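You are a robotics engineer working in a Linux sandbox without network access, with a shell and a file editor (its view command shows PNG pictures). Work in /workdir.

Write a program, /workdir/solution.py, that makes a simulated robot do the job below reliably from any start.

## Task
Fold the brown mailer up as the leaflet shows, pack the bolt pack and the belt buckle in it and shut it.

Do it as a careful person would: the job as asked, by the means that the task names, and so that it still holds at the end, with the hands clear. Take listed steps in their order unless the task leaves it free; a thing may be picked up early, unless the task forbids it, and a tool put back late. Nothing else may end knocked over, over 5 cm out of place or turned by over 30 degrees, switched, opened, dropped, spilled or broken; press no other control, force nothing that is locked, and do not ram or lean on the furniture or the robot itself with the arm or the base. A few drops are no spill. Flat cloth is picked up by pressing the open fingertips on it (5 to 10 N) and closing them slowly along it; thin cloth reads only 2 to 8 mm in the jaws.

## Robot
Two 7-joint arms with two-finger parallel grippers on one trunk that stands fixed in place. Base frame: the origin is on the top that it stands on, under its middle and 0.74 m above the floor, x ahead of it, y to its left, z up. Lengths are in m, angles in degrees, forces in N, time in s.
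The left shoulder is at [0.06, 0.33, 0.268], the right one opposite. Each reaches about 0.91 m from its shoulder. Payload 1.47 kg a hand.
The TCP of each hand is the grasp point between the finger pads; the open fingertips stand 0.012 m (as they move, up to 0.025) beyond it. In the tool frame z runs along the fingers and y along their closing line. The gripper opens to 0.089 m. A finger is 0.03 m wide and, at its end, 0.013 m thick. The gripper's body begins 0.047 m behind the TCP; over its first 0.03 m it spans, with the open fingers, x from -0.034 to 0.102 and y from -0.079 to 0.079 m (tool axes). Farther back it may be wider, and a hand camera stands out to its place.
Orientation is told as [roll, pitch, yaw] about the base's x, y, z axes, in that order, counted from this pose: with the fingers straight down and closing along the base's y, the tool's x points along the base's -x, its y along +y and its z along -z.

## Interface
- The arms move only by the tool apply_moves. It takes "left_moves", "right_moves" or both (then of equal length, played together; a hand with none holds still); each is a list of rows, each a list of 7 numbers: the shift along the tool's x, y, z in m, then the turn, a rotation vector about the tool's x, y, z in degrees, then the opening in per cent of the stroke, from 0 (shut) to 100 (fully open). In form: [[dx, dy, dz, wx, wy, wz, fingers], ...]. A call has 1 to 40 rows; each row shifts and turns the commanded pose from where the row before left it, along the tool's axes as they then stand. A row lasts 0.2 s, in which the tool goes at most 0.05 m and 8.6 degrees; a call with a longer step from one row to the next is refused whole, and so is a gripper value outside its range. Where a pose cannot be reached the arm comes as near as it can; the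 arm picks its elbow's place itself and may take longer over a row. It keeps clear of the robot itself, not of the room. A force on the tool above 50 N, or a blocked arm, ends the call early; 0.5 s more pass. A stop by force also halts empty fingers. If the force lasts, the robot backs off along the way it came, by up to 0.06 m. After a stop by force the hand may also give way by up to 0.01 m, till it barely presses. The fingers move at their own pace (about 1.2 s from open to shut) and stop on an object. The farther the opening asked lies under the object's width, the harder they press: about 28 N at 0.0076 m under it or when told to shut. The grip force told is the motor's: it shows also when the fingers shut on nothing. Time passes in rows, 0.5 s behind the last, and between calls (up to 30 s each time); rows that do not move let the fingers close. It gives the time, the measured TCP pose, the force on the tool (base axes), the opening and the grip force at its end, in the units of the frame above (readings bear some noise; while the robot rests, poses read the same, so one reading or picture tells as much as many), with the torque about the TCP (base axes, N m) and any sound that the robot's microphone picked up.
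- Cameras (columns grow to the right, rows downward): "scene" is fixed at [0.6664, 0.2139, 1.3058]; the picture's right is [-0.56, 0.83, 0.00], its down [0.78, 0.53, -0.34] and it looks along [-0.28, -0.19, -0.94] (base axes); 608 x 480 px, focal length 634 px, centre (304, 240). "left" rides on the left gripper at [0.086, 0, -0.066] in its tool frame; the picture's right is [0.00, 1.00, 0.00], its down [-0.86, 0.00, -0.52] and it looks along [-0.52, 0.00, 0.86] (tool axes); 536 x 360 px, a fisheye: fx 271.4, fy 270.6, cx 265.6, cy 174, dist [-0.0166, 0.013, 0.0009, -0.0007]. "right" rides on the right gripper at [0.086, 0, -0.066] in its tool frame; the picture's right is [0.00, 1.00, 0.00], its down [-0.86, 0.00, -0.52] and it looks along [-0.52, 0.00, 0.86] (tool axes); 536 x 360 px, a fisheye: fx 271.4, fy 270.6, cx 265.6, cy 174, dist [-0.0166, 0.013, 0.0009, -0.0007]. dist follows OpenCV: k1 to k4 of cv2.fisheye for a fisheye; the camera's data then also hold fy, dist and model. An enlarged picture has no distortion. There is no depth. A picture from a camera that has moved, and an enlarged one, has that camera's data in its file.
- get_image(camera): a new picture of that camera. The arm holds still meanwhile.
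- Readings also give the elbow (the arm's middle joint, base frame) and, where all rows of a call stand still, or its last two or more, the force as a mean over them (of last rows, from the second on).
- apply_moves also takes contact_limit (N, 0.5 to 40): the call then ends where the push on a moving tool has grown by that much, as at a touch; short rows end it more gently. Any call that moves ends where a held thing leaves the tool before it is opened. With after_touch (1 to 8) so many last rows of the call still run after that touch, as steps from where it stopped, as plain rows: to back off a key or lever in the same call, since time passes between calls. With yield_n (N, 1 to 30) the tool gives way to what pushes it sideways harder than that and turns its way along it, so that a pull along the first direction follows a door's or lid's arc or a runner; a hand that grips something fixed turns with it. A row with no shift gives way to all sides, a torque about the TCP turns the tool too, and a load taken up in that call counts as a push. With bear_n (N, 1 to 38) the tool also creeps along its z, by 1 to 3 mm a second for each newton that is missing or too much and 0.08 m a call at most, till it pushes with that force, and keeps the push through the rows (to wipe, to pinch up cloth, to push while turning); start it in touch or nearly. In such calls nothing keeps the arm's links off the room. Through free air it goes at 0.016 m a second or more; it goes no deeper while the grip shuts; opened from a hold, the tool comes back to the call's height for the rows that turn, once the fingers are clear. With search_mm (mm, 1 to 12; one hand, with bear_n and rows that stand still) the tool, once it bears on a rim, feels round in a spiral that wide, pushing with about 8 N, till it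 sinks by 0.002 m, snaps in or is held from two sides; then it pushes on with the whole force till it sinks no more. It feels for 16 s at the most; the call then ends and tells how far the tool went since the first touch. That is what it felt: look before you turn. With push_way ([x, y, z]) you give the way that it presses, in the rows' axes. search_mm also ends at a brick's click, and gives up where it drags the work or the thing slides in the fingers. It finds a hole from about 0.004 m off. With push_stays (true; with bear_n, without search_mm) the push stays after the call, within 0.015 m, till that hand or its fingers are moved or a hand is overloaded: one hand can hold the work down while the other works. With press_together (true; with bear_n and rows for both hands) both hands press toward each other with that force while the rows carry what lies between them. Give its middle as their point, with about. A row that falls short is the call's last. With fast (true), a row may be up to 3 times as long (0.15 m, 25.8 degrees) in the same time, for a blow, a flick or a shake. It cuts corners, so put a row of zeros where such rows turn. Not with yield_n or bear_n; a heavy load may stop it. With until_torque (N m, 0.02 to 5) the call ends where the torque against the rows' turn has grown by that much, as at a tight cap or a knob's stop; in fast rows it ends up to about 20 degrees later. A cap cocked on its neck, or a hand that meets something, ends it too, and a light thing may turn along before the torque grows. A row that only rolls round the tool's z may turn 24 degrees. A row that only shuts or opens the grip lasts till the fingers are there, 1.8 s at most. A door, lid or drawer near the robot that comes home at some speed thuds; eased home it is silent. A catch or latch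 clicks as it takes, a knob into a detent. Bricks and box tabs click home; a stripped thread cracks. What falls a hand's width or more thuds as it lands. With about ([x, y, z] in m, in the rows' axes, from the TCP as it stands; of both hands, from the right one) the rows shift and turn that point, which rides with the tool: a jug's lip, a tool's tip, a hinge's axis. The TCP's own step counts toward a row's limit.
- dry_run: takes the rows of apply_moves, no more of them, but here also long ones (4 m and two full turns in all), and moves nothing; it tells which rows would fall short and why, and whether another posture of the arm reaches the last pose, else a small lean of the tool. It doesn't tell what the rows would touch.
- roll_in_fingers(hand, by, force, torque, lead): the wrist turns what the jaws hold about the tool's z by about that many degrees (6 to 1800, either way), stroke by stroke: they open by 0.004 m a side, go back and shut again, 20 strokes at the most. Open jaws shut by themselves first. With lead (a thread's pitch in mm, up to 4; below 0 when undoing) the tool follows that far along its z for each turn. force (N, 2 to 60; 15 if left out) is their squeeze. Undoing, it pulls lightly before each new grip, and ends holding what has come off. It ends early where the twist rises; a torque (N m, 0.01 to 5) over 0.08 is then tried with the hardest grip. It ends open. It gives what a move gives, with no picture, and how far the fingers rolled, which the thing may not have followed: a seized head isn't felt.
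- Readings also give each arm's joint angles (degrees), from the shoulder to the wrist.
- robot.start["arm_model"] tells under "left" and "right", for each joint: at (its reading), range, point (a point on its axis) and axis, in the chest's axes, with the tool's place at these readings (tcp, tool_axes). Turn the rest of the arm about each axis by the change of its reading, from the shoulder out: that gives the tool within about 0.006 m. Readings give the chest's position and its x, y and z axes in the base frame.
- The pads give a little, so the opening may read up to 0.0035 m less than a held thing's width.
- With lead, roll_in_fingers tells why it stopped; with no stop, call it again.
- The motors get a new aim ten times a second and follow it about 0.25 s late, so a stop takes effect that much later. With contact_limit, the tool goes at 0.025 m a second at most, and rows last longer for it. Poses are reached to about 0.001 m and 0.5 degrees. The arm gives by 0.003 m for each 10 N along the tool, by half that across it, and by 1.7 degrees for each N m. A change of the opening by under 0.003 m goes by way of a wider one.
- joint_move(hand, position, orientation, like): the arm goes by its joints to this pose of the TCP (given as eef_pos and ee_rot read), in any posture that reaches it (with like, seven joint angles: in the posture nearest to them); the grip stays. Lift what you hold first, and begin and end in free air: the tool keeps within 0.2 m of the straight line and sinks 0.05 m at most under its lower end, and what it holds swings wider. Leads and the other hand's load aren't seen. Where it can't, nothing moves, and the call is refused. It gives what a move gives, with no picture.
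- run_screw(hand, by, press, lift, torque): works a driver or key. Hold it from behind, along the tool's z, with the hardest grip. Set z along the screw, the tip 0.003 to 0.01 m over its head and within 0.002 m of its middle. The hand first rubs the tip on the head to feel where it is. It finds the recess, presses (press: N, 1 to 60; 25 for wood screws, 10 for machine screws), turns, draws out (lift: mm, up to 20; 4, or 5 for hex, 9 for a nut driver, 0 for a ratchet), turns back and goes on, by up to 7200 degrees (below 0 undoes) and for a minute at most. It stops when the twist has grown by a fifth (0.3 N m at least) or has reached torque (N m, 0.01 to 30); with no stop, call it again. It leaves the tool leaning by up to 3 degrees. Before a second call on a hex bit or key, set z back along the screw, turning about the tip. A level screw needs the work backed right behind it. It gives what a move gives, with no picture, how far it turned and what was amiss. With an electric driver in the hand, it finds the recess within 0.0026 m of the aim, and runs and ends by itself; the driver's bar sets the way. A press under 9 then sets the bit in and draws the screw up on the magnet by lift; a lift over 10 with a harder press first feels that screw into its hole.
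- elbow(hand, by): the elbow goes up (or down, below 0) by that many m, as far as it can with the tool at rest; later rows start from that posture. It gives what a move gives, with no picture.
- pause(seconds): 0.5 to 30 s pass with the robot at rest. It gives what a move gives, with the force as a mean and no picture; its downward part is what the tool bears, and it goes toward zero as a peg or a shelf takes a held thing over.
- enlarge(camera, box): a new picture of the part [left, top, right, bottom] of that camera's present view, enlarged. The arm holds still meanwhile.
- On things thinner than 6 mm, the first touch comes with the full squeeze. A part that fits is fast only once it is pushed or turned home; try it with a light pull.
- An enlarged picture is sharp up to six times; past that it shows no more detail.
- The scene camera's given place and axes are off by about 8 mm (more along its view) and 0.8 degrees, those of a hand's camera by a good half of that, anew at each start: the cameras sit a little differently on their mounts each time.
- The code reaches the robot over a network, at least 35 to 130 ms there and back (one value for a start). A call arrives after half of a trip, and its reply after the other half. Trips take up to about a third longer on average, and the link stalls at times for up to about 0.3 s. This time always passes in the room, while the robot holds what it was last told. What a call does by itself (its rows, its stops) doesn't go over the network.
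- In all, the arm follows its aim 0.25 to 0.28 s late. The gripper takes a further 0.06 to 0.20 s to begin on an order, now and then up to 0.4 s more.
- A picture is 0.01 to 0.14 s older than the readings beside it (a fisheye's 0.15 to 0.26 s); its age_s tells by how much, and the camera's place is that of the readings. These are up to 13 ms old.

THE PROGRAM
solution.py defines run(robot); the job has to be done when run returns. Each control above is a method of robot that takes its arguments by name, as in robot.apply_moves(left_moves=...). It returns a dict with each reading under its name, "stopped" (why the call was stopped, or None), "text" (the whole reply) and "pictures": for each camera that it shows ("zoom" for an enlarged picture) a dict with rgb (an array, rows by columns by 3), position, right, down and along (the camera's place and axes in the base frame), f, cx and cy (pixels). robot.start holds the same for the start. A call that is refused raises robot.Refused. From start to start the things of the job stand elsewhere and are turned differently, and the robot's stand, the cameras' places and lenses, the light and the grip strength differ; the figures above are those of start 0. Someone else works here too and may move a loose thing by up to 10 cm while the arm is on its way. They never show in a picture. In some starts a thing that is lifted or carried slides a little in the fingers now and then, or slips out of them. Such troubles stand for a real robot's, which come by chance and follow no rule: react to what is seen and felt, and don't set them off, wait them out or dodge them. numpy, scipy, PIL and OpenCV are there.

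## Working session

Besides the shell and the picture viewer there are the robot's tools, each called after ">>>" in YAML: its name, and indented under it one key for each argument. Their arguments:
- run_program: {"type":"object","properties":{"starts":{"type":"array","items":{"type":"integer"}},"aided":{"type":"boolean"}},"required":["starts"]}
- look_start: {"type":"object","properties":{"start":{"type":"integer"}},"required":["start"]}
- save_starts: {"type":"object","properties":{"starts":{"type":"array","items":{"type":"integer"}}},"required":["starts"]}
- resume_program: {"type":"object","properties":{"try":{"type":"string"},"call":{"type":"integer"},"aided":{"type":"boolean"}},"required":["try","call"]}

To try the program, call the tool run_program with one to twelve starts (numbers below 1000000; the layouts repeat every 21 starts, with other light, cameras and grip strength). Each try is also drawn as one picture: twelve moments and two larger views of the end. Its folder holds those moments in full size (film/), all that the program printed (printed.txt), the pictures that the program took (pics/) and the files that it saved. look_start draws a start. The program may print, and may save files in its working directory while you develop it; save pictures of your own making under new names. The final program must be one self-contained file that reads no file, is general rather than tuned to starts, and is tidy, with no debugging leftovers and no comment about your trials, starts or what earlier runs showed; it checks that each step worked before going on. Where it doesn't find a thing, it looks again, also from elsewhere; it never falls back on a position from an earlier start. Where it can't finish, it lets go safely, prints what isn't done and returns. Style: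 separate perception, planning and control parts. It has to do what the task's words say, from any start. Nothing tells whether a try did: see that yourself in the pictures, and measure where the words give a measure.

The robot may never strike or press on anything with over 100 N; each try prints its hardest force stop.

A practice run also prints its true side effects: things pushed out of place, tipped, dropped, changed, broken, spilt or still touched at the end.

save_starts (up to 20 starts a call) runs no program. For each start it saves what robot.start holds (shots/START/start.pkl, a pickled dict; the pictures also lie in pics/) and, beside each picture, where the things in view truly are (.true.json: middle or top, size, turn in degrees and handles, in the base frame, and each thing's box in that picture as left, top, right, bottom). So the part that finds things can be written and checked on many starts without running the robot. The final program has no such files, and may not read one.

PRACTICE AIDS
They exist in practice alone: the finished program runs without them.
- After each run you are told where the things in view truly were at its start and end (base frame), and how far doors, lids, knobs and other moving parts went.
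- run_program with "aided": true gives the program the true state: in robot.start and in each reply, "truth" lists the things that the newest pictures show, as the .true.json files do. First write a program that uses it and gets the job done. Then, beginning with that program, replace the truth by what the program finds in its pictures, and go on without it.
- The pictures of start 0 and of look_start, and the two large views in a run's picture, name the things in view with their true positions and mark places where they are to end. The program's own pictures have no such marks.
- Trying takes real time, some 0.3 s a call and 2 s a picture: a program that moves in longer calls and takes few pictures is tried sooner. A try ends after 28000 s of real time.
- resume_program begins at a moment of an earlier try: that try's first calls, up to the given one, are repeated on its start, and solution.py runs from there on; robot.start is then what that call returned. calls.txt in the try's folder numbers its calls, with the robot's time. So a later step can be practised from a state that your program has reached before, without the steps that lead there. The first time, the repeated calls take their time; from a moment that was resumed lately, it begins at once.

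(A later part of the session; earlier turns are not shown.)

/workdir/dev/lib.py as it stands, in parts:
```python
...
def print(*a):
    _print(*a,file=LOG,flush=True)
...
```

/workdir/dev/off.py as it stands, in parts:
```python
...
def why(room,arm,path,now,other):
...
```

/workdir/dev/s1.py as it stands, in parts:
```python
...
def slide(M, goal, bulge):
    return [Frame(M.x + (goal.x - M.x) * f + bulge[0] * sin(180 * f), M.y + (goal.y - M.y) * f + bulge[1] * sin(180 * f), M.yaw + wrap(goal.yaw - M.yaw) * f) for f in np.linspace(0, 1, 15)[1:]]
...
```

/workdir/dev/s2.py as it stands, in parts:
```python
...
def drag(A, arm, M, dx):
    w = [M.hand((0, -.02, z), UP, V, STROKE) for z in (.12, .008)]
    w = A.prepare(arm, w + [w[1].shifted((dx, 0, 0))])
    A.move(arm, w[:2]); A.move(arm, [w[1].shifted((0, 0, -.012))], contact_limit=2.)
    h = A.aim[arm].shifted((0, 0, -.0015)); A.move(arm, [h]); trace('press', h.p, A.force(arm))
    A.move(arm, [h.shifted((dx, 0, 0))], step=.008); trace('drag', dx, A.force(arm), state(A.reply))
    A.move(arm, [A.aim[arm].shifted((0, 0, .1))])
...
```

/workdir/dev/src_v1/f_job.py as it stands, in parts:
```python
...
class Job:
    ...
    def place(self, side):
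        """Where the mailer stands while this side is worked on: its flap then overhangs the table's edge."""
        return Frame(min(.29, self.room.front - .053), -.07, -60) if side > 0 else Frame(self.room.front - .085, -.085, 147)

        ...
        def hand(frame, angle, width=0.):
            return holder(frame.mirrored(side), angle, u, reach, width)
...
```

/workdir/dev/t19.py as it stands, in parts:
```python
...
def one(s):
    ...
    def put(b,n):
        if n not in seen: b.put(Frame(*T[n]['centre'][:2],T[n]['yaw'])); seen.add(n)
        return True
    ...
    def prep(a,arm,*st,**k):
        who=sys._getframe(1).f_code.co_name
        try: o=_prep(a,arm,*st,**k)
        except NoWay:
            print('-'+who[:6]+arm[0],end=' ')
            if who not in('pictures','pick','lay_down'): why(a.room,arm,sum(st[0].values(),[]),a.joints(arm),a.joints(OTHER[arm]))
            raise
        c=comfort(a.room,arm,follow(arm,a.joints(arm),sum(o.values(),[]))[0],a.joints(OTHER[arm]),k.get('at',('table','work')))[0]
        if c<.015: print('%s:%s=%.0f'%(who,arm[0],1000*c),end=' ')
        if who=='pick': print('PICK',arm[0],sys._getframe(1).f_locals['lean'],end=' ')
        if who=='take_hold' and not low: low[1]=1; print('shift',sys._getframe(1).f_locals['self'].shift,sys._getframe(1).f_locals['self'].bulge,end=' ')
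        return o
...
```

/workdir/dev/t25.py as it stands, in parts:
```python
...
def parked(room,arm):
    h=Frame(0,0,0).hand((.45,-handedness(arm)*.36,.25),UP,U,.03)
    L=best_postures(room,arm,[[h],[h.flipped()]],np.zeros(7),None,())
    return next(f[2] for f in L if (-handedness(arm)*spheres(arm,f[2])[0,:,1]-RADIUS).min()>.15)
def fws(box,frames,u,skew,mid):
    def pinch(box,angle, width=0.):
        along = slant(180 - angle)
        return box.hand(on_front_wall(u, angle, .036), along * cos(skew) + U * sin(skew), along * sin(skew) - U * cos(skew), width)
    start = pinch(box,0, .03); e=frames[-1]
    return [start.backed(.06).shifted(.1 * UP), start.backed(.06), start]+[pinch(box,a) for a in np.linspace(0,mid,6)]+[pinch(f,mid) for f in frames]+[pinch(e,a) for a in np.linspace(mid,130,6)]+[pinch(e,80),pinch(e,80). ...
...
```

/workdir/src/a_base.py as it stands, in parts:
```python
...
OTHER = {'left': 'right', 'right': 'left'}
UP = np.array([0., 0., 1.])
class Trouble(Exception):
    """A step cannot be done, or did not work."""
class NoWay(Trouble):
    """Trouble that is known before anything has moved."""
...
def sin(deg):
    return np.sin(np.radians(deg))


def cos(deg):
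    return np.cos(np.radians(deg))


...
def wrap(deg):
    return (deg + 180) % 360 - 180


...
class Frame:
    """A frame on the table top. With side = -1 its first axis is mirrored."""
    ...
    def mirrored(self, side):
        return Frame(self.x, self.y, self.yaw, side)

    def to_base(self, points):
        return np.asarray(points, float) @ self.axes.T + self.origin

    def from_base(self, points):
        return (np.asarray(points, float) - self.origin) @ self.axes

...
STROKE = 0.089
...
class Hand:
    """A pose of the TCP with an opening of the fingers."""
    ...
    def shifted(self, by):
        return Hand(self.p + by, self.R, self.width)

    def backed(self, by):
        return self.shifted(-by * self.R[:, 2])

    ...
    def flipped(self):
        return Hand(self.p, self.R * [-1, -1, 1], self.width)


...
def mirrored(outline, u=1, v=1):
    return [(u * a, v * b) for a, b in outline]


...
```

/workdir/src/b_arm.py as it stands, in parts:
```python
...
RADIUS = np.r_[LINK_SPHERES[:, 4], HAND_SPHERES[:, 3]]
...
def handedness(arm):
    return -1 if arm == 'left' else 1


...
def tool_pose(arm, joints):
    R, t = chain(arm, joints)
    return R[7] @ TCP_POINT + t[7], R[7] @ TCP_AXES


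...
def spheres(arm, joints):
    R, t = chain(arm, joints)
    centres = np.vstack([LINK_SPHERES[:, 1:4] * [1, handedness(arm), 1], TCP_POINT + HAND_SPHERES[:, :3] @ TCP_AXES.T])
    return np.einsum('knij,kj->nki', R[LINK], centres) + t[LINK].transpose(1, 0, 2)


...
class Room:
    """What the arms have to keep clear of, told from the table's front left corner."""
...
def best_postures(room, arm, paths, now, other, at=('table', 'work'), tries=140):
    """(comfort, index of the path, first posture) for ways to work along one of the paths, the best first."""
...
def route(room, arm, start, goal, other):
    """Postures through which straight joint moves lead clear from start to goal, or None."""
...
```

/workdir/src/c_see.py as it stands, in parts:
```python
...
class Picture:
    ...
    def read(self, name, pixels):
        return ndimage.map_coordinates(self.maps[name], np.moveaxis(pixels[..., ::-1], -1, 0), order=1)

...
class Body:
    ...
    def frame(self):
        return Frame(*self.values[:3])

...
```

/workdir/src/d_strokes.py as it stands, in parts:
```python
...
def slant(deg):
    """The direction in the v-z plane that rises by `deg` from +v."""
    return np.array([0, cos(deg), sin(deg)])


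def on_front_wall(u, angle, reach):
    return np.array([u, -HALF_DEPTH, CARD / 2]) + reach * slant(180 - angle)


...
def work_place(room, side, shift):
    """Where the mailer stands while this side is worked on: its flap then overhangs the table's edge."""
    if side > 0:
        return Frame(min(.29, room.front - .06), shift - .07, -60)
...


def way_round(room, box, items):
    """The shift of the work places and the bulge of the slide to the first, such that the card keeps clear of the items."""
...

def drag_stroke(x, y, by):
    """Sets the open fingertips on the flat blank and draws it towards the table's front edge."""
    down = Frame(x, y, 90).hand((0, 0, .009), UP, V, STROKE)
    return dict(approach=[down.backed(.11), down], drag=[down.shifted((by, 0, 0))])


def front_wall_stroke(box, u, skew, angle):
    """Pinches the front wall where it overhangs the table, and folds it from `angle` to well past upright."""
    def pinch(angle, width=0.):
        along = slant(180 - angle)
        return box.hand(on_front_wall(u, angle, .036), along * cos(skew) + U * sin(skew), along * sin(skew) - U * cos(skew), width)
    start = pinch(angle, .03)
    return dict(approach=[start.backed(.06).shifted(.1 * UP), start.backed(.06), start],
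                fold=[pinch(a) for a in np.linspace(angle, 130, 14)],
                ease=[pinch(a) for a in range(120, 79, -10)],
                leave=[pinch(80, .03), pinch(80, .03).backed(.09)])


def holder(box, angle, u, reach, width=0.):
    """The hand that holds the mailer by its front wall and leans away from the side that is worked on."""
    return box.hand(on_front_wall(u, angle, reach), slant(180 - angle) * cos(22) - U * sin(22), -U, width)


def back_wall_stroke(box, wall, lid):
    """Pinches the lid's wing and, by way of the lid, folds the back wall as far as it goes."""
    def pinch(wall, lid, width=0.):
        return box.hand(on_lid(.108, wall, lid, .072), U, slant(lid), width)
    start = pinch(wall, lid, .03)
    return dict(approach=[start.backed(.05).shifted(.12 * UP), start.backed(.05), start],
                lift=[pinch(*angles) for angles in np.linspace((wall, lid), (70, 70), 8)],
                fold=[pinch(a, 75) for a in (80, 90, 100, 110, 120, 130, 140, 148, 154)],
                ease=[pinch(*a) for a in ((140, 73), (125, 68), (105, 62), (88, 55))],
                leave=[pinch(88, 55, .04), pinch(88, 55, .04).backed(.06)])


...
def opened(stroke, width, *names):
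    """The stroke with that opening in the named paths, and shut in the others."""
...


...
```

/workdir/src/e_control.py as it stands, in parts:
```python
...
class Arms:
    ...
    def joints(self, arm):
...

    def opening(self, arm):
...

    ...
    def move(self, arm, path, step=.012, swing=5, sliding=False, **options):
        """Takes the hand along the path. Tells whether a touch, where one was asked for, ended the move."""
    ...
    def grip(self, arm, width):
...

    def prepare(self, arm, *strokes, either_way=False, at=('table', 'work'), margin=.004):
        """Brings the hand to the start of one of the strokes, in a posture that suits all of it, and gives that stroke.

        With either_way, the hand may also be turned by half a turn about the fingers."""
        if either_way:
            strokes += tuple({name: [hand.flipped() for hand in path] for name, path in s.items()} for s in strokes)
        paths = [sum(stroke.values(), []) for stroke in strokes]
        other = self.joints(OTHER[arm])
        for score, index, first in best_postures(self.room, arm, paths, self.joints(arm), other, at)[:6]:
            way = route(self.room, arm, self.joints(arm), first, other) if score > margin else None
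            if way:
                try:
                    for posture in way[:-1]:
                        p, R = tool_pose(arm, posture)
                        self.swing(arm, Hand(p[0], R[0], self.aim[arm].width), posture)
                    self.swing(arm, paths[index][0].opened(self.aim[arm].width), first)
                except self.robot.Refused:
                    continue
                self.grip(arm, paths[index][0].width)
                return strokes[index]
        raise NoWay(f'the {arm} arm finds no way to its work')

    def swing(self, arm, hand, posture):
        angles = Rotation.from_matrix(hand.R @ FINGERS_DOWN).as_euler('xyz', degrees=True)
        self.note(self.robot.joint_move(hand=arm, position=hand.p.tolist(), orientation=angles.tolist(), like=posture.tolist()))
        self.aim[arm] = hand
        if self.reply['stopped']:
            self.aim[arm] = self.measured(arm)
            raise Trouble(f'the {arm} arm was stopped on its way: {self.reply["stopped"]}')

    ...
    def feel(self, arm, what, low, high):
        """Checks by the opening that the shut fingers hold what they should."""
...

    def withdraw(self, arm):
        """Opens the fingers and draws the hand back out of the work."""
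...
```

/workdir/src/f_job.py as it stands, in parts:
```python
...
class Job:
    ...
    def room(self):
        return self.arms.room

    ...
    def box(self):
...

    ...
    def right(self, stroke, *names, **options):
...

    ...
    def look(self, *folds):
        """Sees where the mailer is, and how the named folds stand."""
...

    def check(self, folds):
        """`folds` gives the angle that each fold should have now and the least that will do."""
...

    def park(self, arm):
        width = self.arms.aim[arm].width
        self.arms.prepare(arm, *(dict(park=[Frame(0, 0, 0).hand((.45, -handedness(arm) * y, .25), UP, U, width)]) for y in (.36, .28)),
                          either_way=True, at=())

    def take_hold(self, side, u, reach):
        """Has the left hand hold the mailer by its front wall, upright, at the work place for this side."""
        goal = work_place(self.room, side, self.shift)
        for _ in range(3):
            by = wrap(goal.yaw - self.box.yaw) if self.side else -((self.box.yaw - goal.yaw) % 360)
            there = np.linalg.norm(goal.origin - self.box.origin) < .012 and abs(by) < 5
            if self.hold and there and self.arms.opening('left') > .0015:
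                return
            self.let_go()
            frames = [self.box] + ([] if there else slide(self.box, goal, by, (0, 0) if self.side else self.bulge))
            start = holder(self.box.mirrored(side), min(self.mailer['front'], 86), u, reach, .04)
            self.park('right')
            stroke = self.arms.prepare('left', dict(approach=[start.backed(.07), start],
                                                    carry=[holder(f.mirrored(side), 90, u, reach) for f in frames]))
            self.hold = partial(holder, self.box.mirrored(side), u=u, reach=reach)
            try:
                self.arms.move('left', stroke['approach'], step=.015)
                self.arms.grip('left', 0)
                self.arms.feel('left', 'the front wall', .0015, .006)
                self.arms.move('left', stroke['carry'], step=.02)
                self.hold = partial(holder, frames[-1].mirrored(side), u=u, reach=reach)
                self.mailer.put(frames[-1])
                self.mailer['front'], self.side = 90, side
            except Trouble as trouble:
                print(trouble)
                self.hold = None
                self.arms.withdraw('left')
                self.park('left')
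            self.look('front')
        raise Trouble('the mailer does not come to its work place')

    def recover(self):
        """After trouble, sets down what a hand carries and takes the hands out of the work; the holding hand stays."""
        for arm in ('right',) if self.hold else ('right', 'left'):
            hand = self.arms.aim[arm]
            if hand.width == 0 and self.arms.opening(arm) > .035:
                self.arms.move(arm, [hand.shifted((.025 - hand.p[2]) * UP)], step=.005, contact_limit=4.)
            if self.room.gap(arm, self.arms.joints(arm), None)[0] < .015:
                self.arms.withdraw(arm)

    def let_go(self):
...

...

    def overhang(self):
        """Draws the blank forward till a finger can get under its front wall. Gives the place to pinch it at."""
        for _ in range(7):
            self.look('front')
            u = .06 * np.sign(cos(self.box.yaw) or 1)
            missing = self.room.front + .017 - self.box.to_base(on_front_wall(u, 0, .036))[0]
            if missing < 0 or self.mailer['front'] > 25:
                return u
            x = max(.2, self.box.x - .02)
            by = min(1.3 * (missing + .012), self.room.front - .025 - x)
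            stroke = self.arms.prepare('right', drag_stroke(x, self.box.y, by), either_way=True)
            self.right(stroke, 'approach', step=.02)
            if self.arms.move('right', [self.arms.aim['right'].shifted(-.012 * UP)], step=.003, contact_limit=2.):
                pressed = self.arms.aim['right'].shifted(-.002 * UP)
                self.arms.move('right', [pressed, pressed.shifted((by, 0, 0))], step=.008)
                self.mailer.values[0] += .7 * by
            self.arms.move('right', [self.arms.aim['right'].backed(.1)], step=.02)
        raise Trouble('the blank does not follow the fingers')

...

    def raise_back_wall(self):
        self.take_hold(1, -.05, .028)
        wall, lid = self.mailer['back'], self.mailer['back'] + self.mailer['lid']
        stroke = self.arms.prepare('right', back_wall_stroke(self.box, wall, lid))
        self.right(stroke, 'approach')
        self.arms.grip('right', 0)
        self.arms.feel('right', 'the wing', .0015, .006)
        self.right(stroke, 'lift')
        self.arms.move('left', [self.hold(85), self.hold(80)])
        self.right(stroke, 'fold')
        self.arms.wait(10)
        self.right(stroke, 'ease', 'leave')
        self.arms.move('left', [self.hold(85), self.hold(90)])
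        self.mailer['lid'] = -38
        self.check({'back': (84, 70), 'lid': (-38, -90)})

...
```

```bash
cd /workdir; cat > dev/t26.py <<'E'
exec(open("/workdir/dev/t25.py").read().split('def one')[0])
def one(a):
    xe,ye,y,yaw=a; room=Room(xe,ye); u=.06*np.sign(cos(yaw) or 1)
    def over(y,yaw): return Frame(xe+.022-Frame(0,y,yaw).to_base(on_front_wall(u,0,.036))[0],y,yaw)
    b=over(y,yaw); room.work=[(b,((-.145,-.07,-1),(.145,.07,.07)))]
    out='%.2f y%+.2f %3d |'%(xe,y,yaw); o=parked(room,'left')
    for gy,fold in((50,1),(65,1),(50,0)):
        F=[over(y+(min(y,.06)-y)*f,yaw+(gy-yaw)*f) for f in np.linspace(0,1,6)]
        for sk in(-60,-45,-30,-15,0,15):
            best=-.099
            for fl in(0,1):
                P=fws(b,F,u,sk,0); P=P[:3]+P[9:] if fold else P[:3]+P[9:15]+[P[14].backed(.06)]
                if fl: P=[h.flipped() for h in P]
                r=best_postures(room,'right',[P],np.zeros(7),o,tries=60)
                if r and r[0][0]>best: best=r[0][0]; f=fl
            out+='%3d%s'%(best*1000,'f' if f else ' ') if best>0 else '  . '
        out+='|'
    return out
if __name__=='__main__':
    for o in Pool(2).imap(one,[(xe,.39,y,yaw) for xe in(.37,.32) for y in(-.13,0,.13) for yaw in(54,72,89,91,108,125)]): print(o,flush=True)
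E
export OMP_NUM_THREADS=1 OPENBLAS_NUM_THREADS=1; time timeout 560 python3 dev/t26.py 60
```

```text
0.37 y-0.13  54 |  .   .   .  13f 37f  . |  .   .   .  12f 37f  . |  .   .   .  21f 40f  . |
0.37 y-0.13  72 |  .   .   .  13f  .   . |  .   .   .  12f  .   . |  .   .   .  21f  .   . |
0.37 y-0.13  89 |  .   .   .   .   .   . |  .   .   .   .   .   . |  .   .   .   .   .   . |
0.37 y-0.13  91 |  .   .   .   .   .   . |  .   .   .   .   .   . |  .   .   .   .   .   . |
0.37 y-0.13 108 |  .   .   .   .   .   . |  .   .   .   .   .   . |  .   .   .   .   .   . |
0.37 y-0.13 125 |  .   .   .   .   .   . |  .   .   .   .   .   . |  .   .   .   .   .   . |
0.37 y+0.00  54 |  .   .   .  20f 37f  . |  .   .   .  20f 37f  . |  .   .   .  21f 40f  . |
0.37 y+0.00  72 |  .   .   .  20f  .   . |  .   .   0f 19f  .   . |  .   .   .  21f  .   . |
0.37 y+0.00  89 |  .   .   .   .   .   . |  .   .   1f  .   .   . |  .   .   .   .   .   . |
0.37 y+0.00  91 |  .   .   .   .   .   . |  .   .   7f  .   .   . |  .   .   .   .   .   . |
0.37 y+0.00 108 |  .   .   .   .   .   . |  .   .   .   .   .   . |  .   .   .   .   .   . |
0.37 y+0.00 125 |  .   .   .   .   .   . |  .   .   .   .   .   . |  .   .   .   .   .   . |
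0.37 y+0.13  54 |  .   .   .  21f 30f  . |  .   .   .  27f 32f  . |  .   .   .  21f 38f  . |
0.37 y+0.13  72 |  .   .   .   .   .   . |  .   .   .   .   .   . |  .   .   .   .   .   . |
0.37 y+0.13  89 |  .   .   .   .   .   . |  .   .   .   .   .   . |  .   .   .   .   .   . |
0.37 y+0.13  91 |  .   .   .   .   .   . |  .   .   .   .   .   . |  .   .   .   .   .   . |
0.37 y+0.13 108 |  .   .   .   .   .   . |  .   .   .   .   .   . |  .   .   .   .   .   . |
0.37 y+0.13 125 |  .   .   .   .   .   . |  .   .   .   .   .   . |  .   .   .   .   .   . |
0.32 y-0.13  54 |  .   .   .  15f 37f 35f|  .   .   .  18f 37f 35f|  .   .   .  21f 40f 40 |
0.32 y-0.13  72 |  .   .   .  14f 37f  . |  .   .   6f 16f 37f  . |  .   .   .  21f 40f  . |
0.32 y-0.13  89 |  .   .   .  12f  .   . |  .   .   3f 18f  .   . |  .   .   .  21f  .   . |
0.32 y-0.13  91 |  .   .   .   7f  .   . |  .   .   .   .   .   . |  .   .   .  21f  .   . |
0.32 y-0.13 108 |  .   .   .   .   .   . |  .   .   .   .   .   . |  .   .   .   .   .   . |
0.32 y-0.13 125 |  .   .   .   .   .   . |  .   .   .   .   .   . |  .   .   .   .   .   . |
0.32 y+0.00  54 |  .   .   .  16f 37f 35f|  .   .   .  16f 37f 32f|  .   .   .  21f 40f 40 |
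0.32 y+0.00  72 |  .   .   .  17f  .   . |  .   .   .  20f  .   . |  .   .   .  21f  .   . |
0.32 y+0.00  89 |  .   .   .   .   .   . |  .   .   .   .   .   . |  .   .   .   .   .   . |
0.32 y+0.00  91 |  .   .   .  15f  .   . |  .   .   0f 16f  .   . |  .   .   .  21f  .   . |
0.32 y+0.00 108 |  .   .   .   .   .   . |  .   .   .   .   .   . |  .   .   .   .   .   . |
0.32 y+0.00 125 |  .   .   .   .   .   . |  .   .   .   .   .   . |  .   .   .   .   .   . |
0.32 y+0.13  54 |  .   .   .  19f 11f  . |  .   .   .  24f 31f  . |  .   .   .  21f 40f  . |
0.32 y+0.13  72 |  .   .   .  20f  .   . |  .   .   .  25f  .   . |  .   .   .  21f  .   . |
0.32 y+0.13  89 |  .   .   .   .   .   . |  .   .   .   .   .   . |  .   .   .   .   .   . |
0.32 y+0.13  91 |  .   .   .   .   .   . |  .   .   2f  .   .   . |  .   .   .   .   .   . |
0.32 y+0.13 108 |  .   .   .   .   .   . |  .   .   .   .   .   . |  .   .   .   .   .   . |
0.32 y+0.13 125 |  .   .   .   .   .   . |  .   .   .   .   .   . |  .   .   .   .   .   . |
real	0m45.963s
user	1m28.382s
sys	0m1.590s
```

```bash
cd /workdir; cat > dev/t27.py <<'E'
exec(open("/workdir/dev/t25.py").read().split('def one')[0])
def one(a):
    xe,ye,y=a; room=Room(xe,ye); u=.06
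    out='%.2f %.2f y%+.2f |'%(xe,ye,y); o=parked(room,'left'); o2=parked(room,'right')
    for yaw in(20,30,40,50,60):
      for dx in(-.085,-.06):
        b=Frame(xe+dx,y,yaw); room.work=[(b,((-.145,-.07,-1),(.145,.07,.07)))]
        Ps=[[h.flipped() for h in sum(front_wall_stroke(b,u,sk,0).values(),[])] for sk in np.array([-8,0,8,16])+50-yaw]
        r=best_postures(room,'right',Ps,np.zeros(7),o,tries=60); out+='%3d'%(r[0][0]*1000 if r else -99)
        st=holder(b,68,-.05,.028,.04); A=work_place(room,1,0)
        r=best_postures(room,'left',[[st.backed(.07),st]+[holder(f,90,-.05,.028) for f in [b]+slide(b,A,-60-yaw,(.04,-.02))]],np.zeros(7),o2,tries=100); out+='/%3d '%(r[0][0]*1000 if r else -99)
      out+='|'
    return out
if __name__=='__main__':
    for o in Pool(2).imap(one,[(xe,ye,y) for xe,ye in((.37,.39),(.32,.39),(.37,.54)) for y in(-.15,-.1,-.05,0,.05,.1)]): print(o,flush=True)
E
export OMP_NUM_THREADS=1 OPENBLAS_NUM_THREADS=1; time timeout 560 python3 dev/t27.py 60; grep -n "drag" -B3 -A14 dev/s1.py | head -60; head -20 runs/019_start14/log.txt
```

```text
0.37 0.39 y-0.15 | 29/-99  32/-99 | 33/-99  35/-99 | 36/-99  37/-99 | 37/-99  37/-99 | 37/-99  20/-99 |
0.37 0.39 y-0.10 | 29/ 18  32/ 19 | 33/ 17  35/ 18 | 36/-99  37/-99 | 37/-99  37/-99 | 37/-99  24/-99 |
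0.37 0.39 y-0.05 | 29/ 20  32/ 18 | 33/ 14  35/ 15 | 36/ 16  37/ 20 | 37/ 18  37/ 18 | 37/ 14  30/  4 |
0.37 0.39 y+0.00 | 29/ 21  32/ 19 | 33/ 16  35/ 22 | 36/ 15  37/ 18 | 37/ 19  37/ 21 | 37/ 21  35/ 21 |
0.37 0.39 y+0.05 | 29/ 22  32/ 20 | 33/ 22  35/ 22 | 36/ 21  37/ 21 | 37/ 21  37/ 22 | 36/ 21  36/ 21 |
0.37 0.39 y+0.10 | 19/ 22  25/ 23 | 33/ 22  35/ 22 | 36/ 23  37/ 21 | 11/ 21  30/ 21 | 24/ 22  35/ 18 |
0.32 0.39 y-0.15 | 29/-99  32/-99 | 33/-99  35/-99 | 36/-99  37/-99 | 37/-99  37/-99 | 37/-99  37/-99 |
0.32 0.39 y-0.10 | 29/-21  32/ -2 | 33/-15  35/  6 | 36/ -3  37/  2 | 37/-99  37/-99 | 37/-99  37/-99 |
0.32 0.39 y-0.05 | 29/-10  32/ 11 | 33/  9  35/ 28 | 36/ 17  37/ 26 | 37/ 18  37/ 24 | 37/ 16  37/ 22 |
0.32 0.39 y+0.00 | 29/ -3  32/ 18 | 33/ 20  35/ 28 | 36/ 19  37/ 26 | 37/ 17  37/ 24 | 37/ 16  37/ 22 |
0.32 0.39 y+0.05 | 29/ 13  32/ 30 | 33/ 19  35/ 28 | 34/ 18  36/ 26 | 36/ 17  36/ 24 | 37/ 16  37/ 22 |
0.32 0.39 y+0.10 | 29/  4  32/ 27 | 33/ 18  35/ 28 | 31/ 18  34/ 26 |  0/ 17   4/ 24 | 27/ 16  27/ 22 |
0.37 0.54 y-0.15 | 29/-99  32/-99 | 33/-99  35/-99 | 36/-99  37/-99 | 37/-99  37/-99 | 37/-99  20/-99 |
0.37 0.54 y-0.10 | 29/ 18  32/ 40 | 33/ 30  35/ 33 | 36/-99  37/-99 | 37/-99  37/-99 | 37/-99  24/-99 |
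0.37 0.54 y-0.05 | 29/ 34  32/ 40 | 33/ 40  35/ 40 | 36/ 40  37/ 40 | 37/ 36  37/ 18 | 37/ 14  30/  4 |
0.37 0.54 y+0.00 | 29/ 40  32/ 40 | 33/ 40  35/ 40 | 36/ 40  37/ 40 | 37/ 40  37/ 40 | 37/ 40  35/ 21 |
0.37 0.54 y+0.05 | 29/ 40  32/ 40 | 33/ 40  35/ 40 | 36/ 40  37/ 40 | 37/ 40  37/ 40 | 36/ 40  36/ 40 |
0.37 0.54 y+0.10 | 19/ 40  25/ 40 | 33/ 40  35/ 40 | 36/ 40  37/ 40 | 37/ 40  37/ 40 | 36/ 40  36/ 40 |
1-def obstacles(room, M, walls=False, lid=False):
2-    room.work = [(M, ((-.145, -.11, -1), (.145, .11, .07)))] * walls + [(M, ((-.14, .04, -1), (.14, .15, .23)))] * lid
3:def drag(A, arm, M, dx):
4-    w = [M.hand((0, -.02, z), UP, V, STROKE) for z in (.12, .008)]
5-    w = A.prepare(arm, w + [w[1].shifted((dx, 0, 0))])
6-    A.move(arm, w[:2]); A.move(arm, [w[1].shifted((0, 0, -.012))], contact_limit=2.)
7-    h = A.aim[arm].shifted((0, 0, -.0015)); A.move(arm, [h]); trace('press', h.p, A.force(arm))
8:    A.move(arm, [h.shifted((dx, 0, 0))], step=.008); trace('drag', dx, A.force(arm), state(A.reply))
9-    A.move(arm, [A.aim[arm].shifted((0, 0, .1))])
10-def front(A):
11-    M = true_frame(A.reply); arm = 'right' if M.yaw < 100 else 'left'; u = .06 if M.yaw < 90 else -.06
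12-    for k in range(4):
13-        M = true_frame(A.reply); dx = A.room.front + .018 - M.to_base((u, -HALF_DEPTH - .036, 0))[0]
14-        if dx < .004: break
15:        drag(A, arm, M, dx)
16-    sk = (35 if arm == 'left' else -35) - (M.yaw - 90)
17-    P = lambda a, w=0.: pinch(M, -1, a, .036, u, sk, w)
18-    w = [P(0, .03).backed(.06).shifted((0, 0, .1)), P(0, .03).backed(.06), P(0, .03), P(0)] + [P(a) for a in range(10, 131, 10)] + [P(a) for a in range(120, 79, -10)]
19-    w += [P(80, .03), P(80, .03).backed(.09)]
20-    w = A.prepare(arm, w); A.move(arm, w[:2]); A.move(arm, w[2:3], step=.015); trace('at', state(A.reply), A.force(arm)); A.grip(arm, 0); trace('grip', A.opening(arm), A.force(arm), state(A.reply))
21-    for a, b in ((4, 7), (7, 13), (13, 17), (17, 22)):
22-        A.move(arm, w[a:b], swing=5.1); trace('fold', A.opening(arm), A.force(arm), state(A.reply))
23-    A.grip(arm, .03); A.move(arm, w[-1:]); trace('free', state(A.reply))
24-    return arm
25-def park(A, arm):
26-    s = 1 if arm == 'left' else -1
27-    A.prepare(arm, [Frame(0, 0, 0).hand((.45, s * .36, .25), UP, U, A.aim[arm].width)])
28-def slide(M, goal, bulge):
29-    return [Frame(M.x + (goal.x - M.x) * f + bulge[0] * sin(180 * f), M.y + (goal.y - M.y) * f + bulge[1] * sin(180 * f), M.yaw + wrap(goal.yaw - M.yaw) * f) for f in np.linspace(0, 1, 15)[1:]]
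prepare left [-81. -41.  60. 126.  35.  80. 145.] 0.040 1
prepare right [ 46.  -1.  20. 135.   0.  46. -96.] 0.040 1
press [0.2356 0.0566 0.0139] [-1.2 -0.2  4.4]
drag 0.05500544248963379 [-3.5 -0.5  7.5] t9 M[0.25, 0.06, 0.002] y71 t0 
prepare right [ 41.   2.  21. 132.  -1.  46. -99.] 0.040 1
press [0.2716 0.0534 0.0139] [-0.4  0.2  2.6]
drag 0.020005442489633762 [-0.2  0.2  1.6] t16 M[0.259, 0.06, 0.001] y71 t0 
prepare right [  38.    2.   23.  131.   -1.   46. -100.] 0.040 1
press [0.2785 0.0545 0.0138] [-2.4 -1.1  4.7]
drag 0.012005442489633755 [-1.9  0.7  3.3] t22 M[0.265, 0.06, 0.002] y71 t0 
prepare right [  35.    3.   25.  131.   -2.   47. -100.] 0.040 1
press [0.285  0.0544 0.0138] [0.7 0.1 4.1]
drag 0.00600544248963375 [-1.8  0.   6.3] t29 M[0.269, 0.06, 0.002] y72 t0 
prepare right [-15.  83.  59.  74.  16.  92. -28.] 0.023 2
at t38 M[0.269, 0.06, 0.002] y72 t0  [ 9.  -5.6 -0.7]
grip 0.0031 [10.1 -3.  -0.3] t40 M[0.269, 0.06, 0.002] y72 t0 
fold 0.0035 [0.2 0.2 3.1] t41 M[0.261, 0.063, 0.002] y72 t0 fw=27
fold 0.0035 [-2.1  2.3  6.7] t44 M[0.265, 0.065, 0.002] y72 t0 fw=88
fold 0.0032 [0.4 1.  4.5] t46 M[0.269, 0.062, 0.002] y70 t0 fw=130
fold 0.0028 [ 0.4 -1.4  9.1] t49 M[0.267, 0.063, 0.002] y71 t0 fw=80
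real	0m59.814s
user	1m51.190s
sys	0m5.320s
```

```bash
cd /workdir; python3 - <<'E'
s=open('src/d_strokes.py').read()
old=s[s.index("def drag_stroke("):s.index("def front_wall_stroke")]
new='''def pinch_place(room, box):
    """Where the flat blank has to lie for its front wall to be pinched."""
    return Frame(room.front - .066, np.clip(box.y, -.12, .05), np.clip(box.yaw, 35, 50))


def drag_stroke(room, box, goal):
    """Sets the open fingertips on the flat blank and draws it towards the goal; the blank lags behind the fingers."""
    start = np.array([max(.19, box.x - .03), box.y, 0])
    end = start + 1.4 * (goal.to_base(box.from_base(start)) - start)
    twist = np.clip(1.4 * wrap(goal.yaw - box.yaw), -70, 70)
    frames = Frame(*start[:2], box.yaw), Frame(min(end[0], room.front - .055), end[1], box.yaw + twist)
    down, there = (frame.hand((0, 0, .009), UP, V, STROKE) for frame in frames)
    return dict(approach=[down.backed(.11), down], drag=[down, there])


'''
s=s.replace(old,new)
old=s[s.index("def front_wall_stroke"):s.index("def holder")]
new='''def front_wall_stroke(box, skew, angle):
    """Pinches the front wall where it overhangs the table, and folds it from `angle` to well past upright."""
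    def pinch(angle, width=0.):
        along = slant(180 - angle)
        return box.hand(on_front_wall(.06, angle, .036), along * cos(skew) + U * sin(skew), U * cos(skew) - along * sin(skew), width)
    start = pinch(angle, .03)
    return dict(approach=[start.backed(.06).shifted(.1 * UP), start.backed(.06), start],
                fold=[pinch(a) for a in np.linspace(angle, 130, 14)],
                ease=[pinch(a) for a in range(120, 79, -10)],
                leave=[pinch(80, .03), pinch(80, .03).backed(.09)])


'''
s=s.replace(old,new)
old=s[s.index("def holder"):s.index("def back_wall_stroke")]
new='''def holder(box, angle, u, reach, width=0., lean=22):
    """The hand that holds the mailer by its front wall and leans away from the side that is worked on."""
    return box.hand(on_front_wall(u, angle, reach), slant(180 - angle) * cos(lean) - U * sin(lean), -U, width)


def carry_stroke(frames, angle, **grip):
    """Grips the front wall, which stands at `angle`, and slides the mailer through the frames."""
    start, end = holder(frames[0], angle, width=.04, **grip), holder(frames[-1], 86, width=.035, **grip)
    return dict(approach=[start.backed(.07), start],
                carry=[holder(frame, 90, **grip) for frame in frames],
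                leave=[holder(frames[-1], 86, **grip), end, end.backed(.1)])


'''
s=s.replace(old,new)
open('src/d_strokes.py','w').write(s)

s=open('src/e_control.py').read()
old=s[s.index("    def prepare("):s.index("    def swing(")]
new='''    def prepare(self, arm, *strokes, either_way=False, at=('table', 'work'), margin=.004, aside=-np.inf):
        """Brings the hand to the start of one of the strokes, in a posture that suits all of it, and gives that stroke.

        With either_way, the hand may also be turned by half a turn about the fingers. The whole arm starts at least
        `aside` out on its own side."""
        if either_way:
            strokes += tuple({name: [hand.flipped() for hand in path] for name, path in s.items()} for s in strokes)
        paths = [sum(stroke.values(), []) for stroke in strokes]
        other = self.joints(OTHER[arm])
        ways = [(index, first) for score, index, first in best_postures(self.room, arm, paths, self.joints(arm), other, at)
                if score > margin and (-handedness(arm) * spheres(arm, first)[0, :, 1] - RADIUS).min() > aside]
        for index, first in ways[:6]:
            way = route(self.room, arm, self.joints(arm), first, other)
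            if way:
                try:
                    for posture in way[:-1]:
                        p, R = tool_pose(arm, posture)
                        self.swing(arm, Hand(p[0], R[0], self.aim[arm].width), posture)
                    self.swing(arm, paths[index][0].opened(self.aim[arm].width), first)
                except self.robot.Refused:
                    continue
                self.grip(arm, paths[index][0].width)
                return strokes[index]
        raise NoWay(f'the {arm} arm finds no way to its work')

    def park(self, arm):
        """Takes the arm out of the other's way."""
        places = [Frame(0, 0, 0).hand((.45, -handedness(arm) * y, .25), UP, U, self.aim[arm].width) for y in (.36, .28)]
        if min(np.linalg.norm(place.p - self.aim[arm].p) for place in places) > .02:
            self.prepare(arm, *(dict(park=[place]) for place in places), either_way=True, at=(), aside=.13)

'''
s=s.replace(old,new)
open('src/e_control.py','w').write(s)

s=open('src/f_job.py').read()
old=s[s.index("    def park(self"):s.index("    def recover(")]
new='''    def take_hold(self, side, u, reach):
        """Has the left hand hold the mailer by its front wall, upright, at the work place for this side.

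        Where the left hand cannot fetch the mailer, the right hand brings it."""
        goal = work_place(self.room, side, self.shift)
        for _ in range(5):
            by = wrap(goal.yaw - self.box.yaw)
            there = np.linalg.norm(goal.origin - self.box.origin) < .012 and abs(by) < 5
            if self.hold and there and self.arms.opening('left') > .0015:
                return
            self.let_go()
            frames = [self.box] + ([] if there else slide(self.box, goal, by, (0, 0) if self.side else self.bulge))
            frames, angle = [frame.mirrored(side) for frame in frames], min(self.mailer['front'], 86)
            self.arms.park('right')
            try:
                arm, stroke = 'left', self.arms.prepare('left', carry_stroke(frames, angle, u=u, reach=reach), margin=.01)
            except NoWay:
                self.arms.park('left')
                arm, stroke = 'right', self.arms.prepare('right', carry_stroke(frames, angle, u=.035, reach=reach, lean=0), either_way=True)
            try:
                self.arms.move(arm, stroke['approach'], step=.015)
                self.arms.grip(arm, 0)
                self.arms.feel(arm, 'the front wall', .0015, .006)
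                self.arms.move(arm, stroke['carry'], step=.02)
                self.mailer.put(frames[-1])
                self.mailer['front'], self.side = 90, side
                if arm == 'left':
                    self.hold = partial(holder, frames[-1], u=u, reach=reach)
                else:
                    self.arms.move(arm, stroke['leave'], step=.02, sliding=True)
                    self.mailer['front'] = angle
            except Trouble as trouble:
                print(trouble)
                self.arms.withdraw(arm)
                self.arms.park(arm)
            self.look('front')
        raise Trouble('the mailer does not come to its work place')

'''
s=s.replace(old,new)
old=s[s.index("    def overhang("):s.index("    def raise_back_wall")]
new='''    def drag(self):
        stroke = self.arms.prepare('right', drag_stroke(self.room, self.box, pinch_place(self.room, self.box)), either_way=True)
        self.right(stroke, 'approach', step=.02)
        if self.arms.move('right', [self.arms.aim['right'].shifted(-.012 * UP)], step=.003, contact_limit=2.):
            sink = self.arms.aim['right'].p - stroke['drag'][0].p - .002 * UP
            self.arms.move('right', [hand.shifted(sink) for hand in stroke['drag']], step=.008, swing=4)
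            goal = pinch_place(self.room, self.box)
            self.mailer.values[:3] += .7 * (np.array([goal.x, goal.y, goal.yaw]) - self.mailer.values[:3])
        self.arms.move('right', [self.arms.aim['right'].backed(.1)], step=.02)

    def reach_front_wall(self):
        """Draws the blank forward and round till a finger can get under its front wall. Gives the stroke that folds it."""
        for _ in range(10):
            self.look('front')
            angle = self.mailer['front']
            if self.box.to_base(on_front_wall(.06, 0, .036))[0] > self.room.front + .02 or angle > 25:
                try:
                    strokes = [front_wall_stroke(self.box, skew - self.box.yaw, angle) for skew in (42, 50, 58)]
                    return self.arms.prepare('right', *strokes, margin=.02)
                except NoWay:
                    pass
            self.drag()
        raise Trouble('the blank does not follow the fingers')

    def raise_front_wall(self):
        stroke = self.reach_front_wall()
        self.right(stroke, 'approach')
        self.arms.grip('right', 0)
        self.arms.feel('right', 'the front wall', .0015, .006)
        self.right(stroke, 'fold', 'ease', 'leave')
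        self.check({'front': (72, 50)})
        self.shift, self.bulge = way_round(self.room, self.box, self.items)

'''
s=s.replace(old,new).replace('self.park(','self.arms.park(')
open('src/f_job.py','w').write(s)
E
export OMP_NUM_THREADS=1 OPENBLAS_NUM_THREADS=1; time timeout 500 python3 dev/t19.py "[14,1,0,2,3,9]"
```

```text
14 t=544 cpu=21 gap=0.010 shift 0 (0.06, -0.02) -pickr pick:r=9 PICK r 0 PICK l 0 The mailer is folded, packed and shut.
1 t=208 cpu=31 gap=0.021 -picturr -picturr -picturr -picturr take_hold:l=11 shift 0 (0.06, -0.02) -parkl   why 0.040 [-64. -28.  50. 125.  22.  75. -24.] [-64. -28.  50. 125.  22.  75. -24.] J6min 75 J4 125-125 lim 56 
Trouble in turning the mailer round: the left arm finds no way to its work
-turn_rr   why -0.052 [  99.  -54.  -59.  154.  -48.   70. -134.] [100. -27. -28. 153. -16.  53.  28.] J6min 31 J4 153-174 lim 7 fix7=-0.004@15/23:s4 other=-0.052@18/23:s-2
Trouble in turning the mailer round: the right arm finds no way to its work
-turn_rr   why -0.052 [  99.  -54.  -59.  154.  -48.   70. -134.] [100. -27. -28. 153. -16.  53.  28.] J6min 31 J4 153-174 lim 7 fix7=-0.004@15/23:s4 other=-0.052@18/23:s-2
Trouble in turning the mailer round: the right arm finds no way to its work
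Not done: turning the mailer round, folding the second ears, locking the second side wall, folding the tuck flap, folding the first w
0 t=531 cpu=21 gap=0.020 shift 0.02 (0.06, -0.05) PICK r 0 PICK l 0 The mailer is folded, packed and shut.
2 t=535 cpu=19 gap=0.015 shift 0 (0.06, -0.02) PICK r 0 pick:l=8 PICK l 0 The mailer is folded, packed and shut.
3 t=207 cpu=25 gap=0.021 shift 0 (0.06, -0.02) -parkl   why 0.040 [-64. -28.  50. 125.  22.  75. -24.] [-64. -28.  50. 125.  22.  75. -24.] J6min 75 J4 125-125 lim 56 
Trouble in turning the mailer round: the left arm finds no way to its work
-turn_rr   why -0.052 [  99.  -54.  -59.  154.  -48.   70. -134.] [100. -27. -28. 153. -16.  53.  28.] J6min 31 J4 153-174 lim 7 fix7=-0.004@15/23:s4 other=-0.052@18/23:s-2
Trouble in turning the mailer round: the right arm finds no way to its work
-turn_rr   why -0.052 [  99.  -54.  -59.  154.  -48.   70. -134.] [100. -27. -28. 153. -16.  53.  28.] J6min 31 J4 153-174 lim 7 fix7=-0.004@15/23:s4 other=-0.052@18/23:s-2
Trouble in turning the mailer round: the right arm finds no way to its work
Not done: turning the mailer round, folding the second ears, locking the second side wall, folding the tuck flap, folding the first wing, turning the mailer back, packing the bolt pack
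9 t=540 cpu=16 gap=0.015 shift 0 (0.06, -0.02) -pickr PICK r 0 PICK l 0 The mailer is folded, packed and shut.
real	1m7.318s
user	2m4.196s
sys	0m6.871s
```

```bash
cd /workdir; python3 - <<'E'
s=open('dev/t19.py').read()
s=s.replace("        if c<.015:","        if os.environ.get('V') and arm[0] in os.environ['V']: print('\\n',who,arm[0],np.round(q0),'->',np.round(a.joints(arm)),'%.0f %.1fs'%(1000*c,time.time()-t1),end='')\n        if c<.015:")
s=s.replace("        try: o=_prep","        q0=a.joints(arm); t1=time.time()\n        try: o=_prep")
s=s.replace("print('-'+who[:6]+arm[0],end=' ')","print('-'+who[:6]+arm[0]+'%.0f'%(time.time()-t1),end=' ')\n            if who=='park': print(np.round(q0))")
s=s.replace("[:900]","[:3000 if os.environ.get('V') else 700]")
open('dev/t19.py','w').write(s)
E
export OMP_NUM_THREADS=1 OPENBLAS_NUM_THREADS=1; time V=l timeout 500 python3 dev/t19.py "[1,5]"
```

```text
1 t=208 cpu=28 gap=0.021 -picturr0 -picturr0 -picturr0 -picturr0 
 pictures l [  44.    2.    4.   97.   -0.   81. -132.] -> [ -4. -51.  36. 137.  27.  88.  20.] 40 1.6s
 pictures l [ -4. -51.  36. 137.  27.  88.  20.] -> [ -4. -46.  48. 129.  32.  87. 131.] 40 0.0s
 pictures l [ -4. -46.  48. 129.  32.  87. 131.] -> [-24. -11.  85. 106.  11.  76.  58.] 40 0.0s
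 pictures l [-24. -11.  85. 106.  11.  76.  58.] -> [-19.  64. 123. 119. -51. 102.  12.] 40 0.2s
 park l [-19.  64. 123. 119. -51. 102.  12.] -> [-56. -30.  53. 125.  24.  76. -14.] 40 0.8s
 pictures l [-56. -30.  53. 125.  24.  76. -14.] -> [-32. -55.  52. 144.  21.  94.  77.] 40 0.2s
 park l [-32. -55.  52. 144.  21.  94.  77.] -> [-56. -30.  53. 125.  24.  76. -14.] 40 0.2s
 take_hold l [-56. -30.  53. 125.  24.  76. -14.] -> [ 67.  74.  36.  22. -38. 116. -49.] 11 0.7stake_hold:l=11 shift 0 (0.06, -0.02) -parkl16 [ -29.   67.  114.  156.  -82.   74. -106.]
  why 0.040 [-64. -28.  50. 125.  22.  75. -24.] [-64. -28.  50. 125.  22.  75. -24.] J6min 75 J4 125-125 lim 56 
Trouble in turning the mailer round: the left arm finds no way to its work
-turn_rr0   why -0.052 [  99.  -54.  -59.  154.  -48.   70. -134.] [100. -27. -28. 153. -16.  53.  28.] J6min 31 J4 153-174 lim 7 fix7=-0.004@15/23:s4 other=-0.052@18/23:s-2
Trouble in turning the mailer round: the right arm finds no way to its work
-turn_rr0   why -0.052 [  99.  -54.  -59.  154.  -48.   70. -134.] [100. -27. -28. 153. -16.  53.  28.] J6min 31 J4 153-174 lim 7 fix7=-0.004@15/23:s4 other=-0.052@18/23:s-2
Trouble in turning the mailer round: the right arm finds no way to its work
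Not done: turning the mailer round, folding the second ears, locking the second side wall, folding the tuck flap, folding the first wing, turning the mailer back, packing the bolt pack, packing the belt buckle, folding the second wing, shutting the lid.
5 t=266 cpu=19 gap=0.029 -picturr0 -picturr0 -picturr0 -picturr0 
 pictures l [  16.    5.   20.  114.   -2.   61. -144.] -> [ 34. -39.  12. 139.   7.  80.  42.] 38 0.3s
 pictures l [ 34. -39.  12. 139.   7.  80.  42.] -> [ 20. -33.  33. 130.  18.  79. 146.] 40 0.0s
 pictures l [ 20. -33.  33. 130.  18.  79. 146.] -> [ 28.  -0.  39. 106.   0.  74.  67.] 40 0.2s
 pictures l [ 28.  -0.  39. 106.   0.  74.  67.] -> [ 23. -23.  37. 123.  14.  76. -46.] 40 0.1s
 park l [ 23. -23.  37. 123.  14.  76. -46.] -> [-45. -24.  45. 125.  17.  73.  -8.] 40 0.2s
 pictures l [-45. -24.  45. 125.  17.  73.  -8.] -> [-15. -43.  41. 145.  11.  89.  90.] 40 0.1s
 park l [-15. -43.  41. 145.  11.  89.  90.] -> [-45. -24.  45. 125.  17.  73.  -8.] 40 0.2s-take_hl0   why 0.008 [ 46.  57.  39.  57. -35. 103. -44.] [  53.  -25.   22.  163.   -0.   20. -165.] J6min 5 J4 57-163 lim 10 fix0=0.010@22/24:s-15
shift 0 (0.06, -0.05) -take_hl0   why -0.006 [  35.  -15.   47.  155.  -34.   24. -132.] [  53.  -25.   23.  163.    0.   20. -166.] J6min 5 J4 147-163 lim 9 fix0=0.011@8/10:s-15 fix6=-0.006@0/10:s-3 fix7=0.024@0/10:s7
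-take_hl0   why -0.006 [  35.  -15.   47.  155.  -34.   24. -132.] [  53.  -25.   23.  163.    0.   20. -166.] J6min 5 J4 147-163 lim 9 fix0=0.011@8/10:s-15 fix6=-0.006@0/10:s-3 fix7=0.024@0/10:s7
-take_hl0   why -0.006 [  35.  -15.   47.  155.  -34.   24. -132.] [  53.  -25.   23.  163.    0.   20. -166.] J6min 5 J4 147-163 lim 9 fix0=0.011@8/10:s-15 fix6=-0.006@0/10:s-3 fix7=0.024@0/10:s7
-take_hl0   why -0.006 [  35.  -15.   47.  155.  -34.   24. -132.] [  53.  -25.   23.  163.    0.   20. -166.] J6min 5 J4 147-163 lim 9 fix0=0.011@8/10:s-15 fix6=-0.006@0/10:s-3 fix7=0.024@0/10:s7
Trouble in folding the back wall: the mailer does not come to its work place
-take_hl0   why -0.006 [  35.  -15.   47.  155.  -34.   24. -132.] [  53.  -25.   23.  163.    0.   20. -166.] J6min 5 J4 147-163 lim 9 fix0=0.011@8/10:s-15 fix6=-0.006@0/10:s-3 fix7=0.024@0/10:s7
-take_hl0   why -0.006 [  35.  -15.   47.  155.  -34.   24. -132.] [  53.  -25.   23.  163.    0.   20. -166.] J6min 5 J4 147-163 lim 9 fix0=0.011@8/10:s-15 fix6=-0.006@0/10:s-3 fix7=0.024@0/10:s7
-take_hl0   why -0.006 [  35.  -15.   47.  155.  -34.   24. -132.] [  53.  -25.   23.  163.    0.   20. -166.] J6min 5 J4 147-163 lim 9 fix0=0.011@8/10:s-15 fix6=-0.006@0/10:s-3 fix7=0.024@0/10:s7
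-take_hl0   why -0.006 [  35.  -15.   47.  155.  -34.   24. -132.] [  53.  -25.   23.  163.    0.   20. -166.] J6min 5 J4 147-163 lim 9 fix0=0.011@8/10:s-15 fix6=-0.006@0/10:s-3 fix7=0.024@0/10:s7
-take_hl0   why -0.006 [  35.  -15.   47.  155.  -34.   24. -132.] [  53.  -25.   23.  163.    0.   20. -166.] J6min 5 J4 147-163 lim 9 fix0=0.011@8/10:s-15 fix6=-0.006@0/10:s-3 fix7=0.024@0/10:s7
Trouble in folding the back wall: the mailer does not come to its work place
-take_hl0   why -0.006 [  35.  -15.   47.  155.  -34.   24. -132.] [  53.  -25.   23.  163.    0.   20. -166.] J6min 5 J4 147-163 lim 9 fix0=0.011@8/10:s-15 fix6=-0.006@0/10:s-3 fix7=
real	0m28.841s
user	0m45.628s
sys	0m1.383s
```

```bash
cd /workdir; cat > dev/t28.py <<'E'
exec(open("/workdir/dev/t25.py").read().split('def one')[0])
def one(a):
    xe,ye,yaw=a; room=Room(xe,ye); o2=parked(room,'right'); now=parked(room,'left'); out='%.2f %.2f yaw%d |'%(xe,ye,yaw)
    for y in(-.12,-.07,-.02):
      for lean in(22,12):
        b=Frame(min(.29,xe-.06),y,yaw); room.work=[(b,((-.145,-.07,-1),(.145,.07,.07)))]
        P=[holder(b,86,-.05,.028,.04,lean).backed(.07),holder(b,86,-.05,.028,.04,lean),holder(b,80,-.05,.028,0,lean),holder(b,90,-.05,.028,0,lean)]
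        r=best_postures(room,'left',[P],now,o2,tries=300); out+='%3d'%(r[0][0]*1000 if r else -99)
        if y==-.07 and lean==22: q=r[0][2]
      out+='|'
    return out+str(np.round(q))
if __name__=='__main__':
    for o in Pool(2).imap(one,[(xe,ye,y) for xe,ye in((.37,.39),(.32,.39),(.37,.44),(.37,.54)) for y in(-75,-60,-45)]): print(o,flush=True)
    room=Room(.32,.39); b=Frame(.26,-.07,-60); P=[holder(b,86,-.05,.028,.04).backed(.07),holder(b,86,-.05,.028,.04),holder(b,80,-.05,.028,0),holder(b,90,-.05,.028,0)]
    why(room,'left',P,parked(room,'left'),None)
    for c,i,q in best_postures(room,'left',[P],parked(room,'left'),None,tries=300)[:60:4]: print('%.3f'%c,np.round(q))
E
export OMP_NUM_THREADS=1 OPENBLAS_NUM_THREADS=1; time timeout 560 python3 dev/t28.py 60
```

```text
0.37 0.39 yaw-75 | 39 37| 40 40| 40 40|[ -34.  -44.   76.  147. -103.  -50.  -87.]
0.37 0.39 yaw-60 | 20 30| 17 24| 25 28|[ -26.  -21.   89.  134. -146.  -28.  -23.]
0.37 0.39 yaw-45 | 24 40| 24 34|  8 22|[  29.  -14.   48.  155.  -13.   19. -136.]
0.32 0.39 yaw-75 | 31 40| 12 16| 12 15|[ -16.  -25.   70.  146. -123.  -32.  -66.]
0.32 0.39 yaw-60 | 21 24| 20 24|  7 13|[ -28.   62.  107.  156.  -87.   68. -105.]
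0.32 0.39 yaw-45 | -5 17| -5  4|  3  4|[ -45.   17.  125.  151.  -57.   35. -100.]
0.37 0.44 yaw-75 | 39 40| 40 40| 40 40|[ -34.  -44.   76.  147. -103.  -50.  -87.]
0.37 0.44 yaw-60 | 40 40| 21 40| 25 28|[ -25.   87.  105.  155.  -97.   90. -111.]
0.37 0.44 yaw-45 | 24 40| 24 34| 18 30|[-35.  24. 111. 149. -66.  41. -99.]
0.37 0.54 yaw-75 | 40 40| 40 40| 40 40|[ -34.  -44.   76.  147. -103.  -50.  -87.]
0.37 0.54 yaw-60 | 40 40| 40 40| 37 40|[ -38.   46.  108.  155.  -80.   51. -112.]
0.37 0.54 yaw-45 | 24 40| 24 34| 30 34|[  35.  -13.   42.  155.  -19.   19. -132.]
  why 0.020 [ -29.   59.  108.  156.  -85.   65. -105.] [ -23.   58.   89.  152. -100.   55. -102.] J6min 55 J4 150-156 lim 25 fix0=0.022@0/5:s-20 fix7=0.020@1/5:s4
0.020 [ -28.   62.  107.  156.  -87.   68. -105.]
0.020 [ -24.   76.  106.  156.  -92.   81. -105.]
0.020 [ -18.   96.  107.  156. -100.  101. -107.]
0.015 [ -15.  105.  107.  157. -103.  109. -108.]
0.004 [ -33.   50.  110.  156.  -81.   56. -106.]
0.002 [ -34.   49.  110.  156.  -81.   55. -106.]
0.001 [ 21. -34.  68. 160.  49.  22. 165.]
-0.004 [ -35.   46.  111.  156.  -79.   52. -107.]
-0.004 [ -18.  -27.   83.  137. -139.  -30.  -24.]
-0.009 [ -22.  -45.   78.  141. -113.  -44.  -48.]
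-0.011 [  49.  -20.   30.  164.   -4.   14. -157.]
-0.014 [  85.  -17.  -12.  161.  -40.   19. -131.]
-0.013 [ -21.  -13.   98.  133. -175.  -26.   14.]
-0.017 [  57.  -19.   20.  163.  -15.   15. -150.]
-0.017 [  95.  -18.  -22.  161.  -46.   21. -127.]
real	0m7.199s
user	0m12.320s
sys	0m0.836s
```

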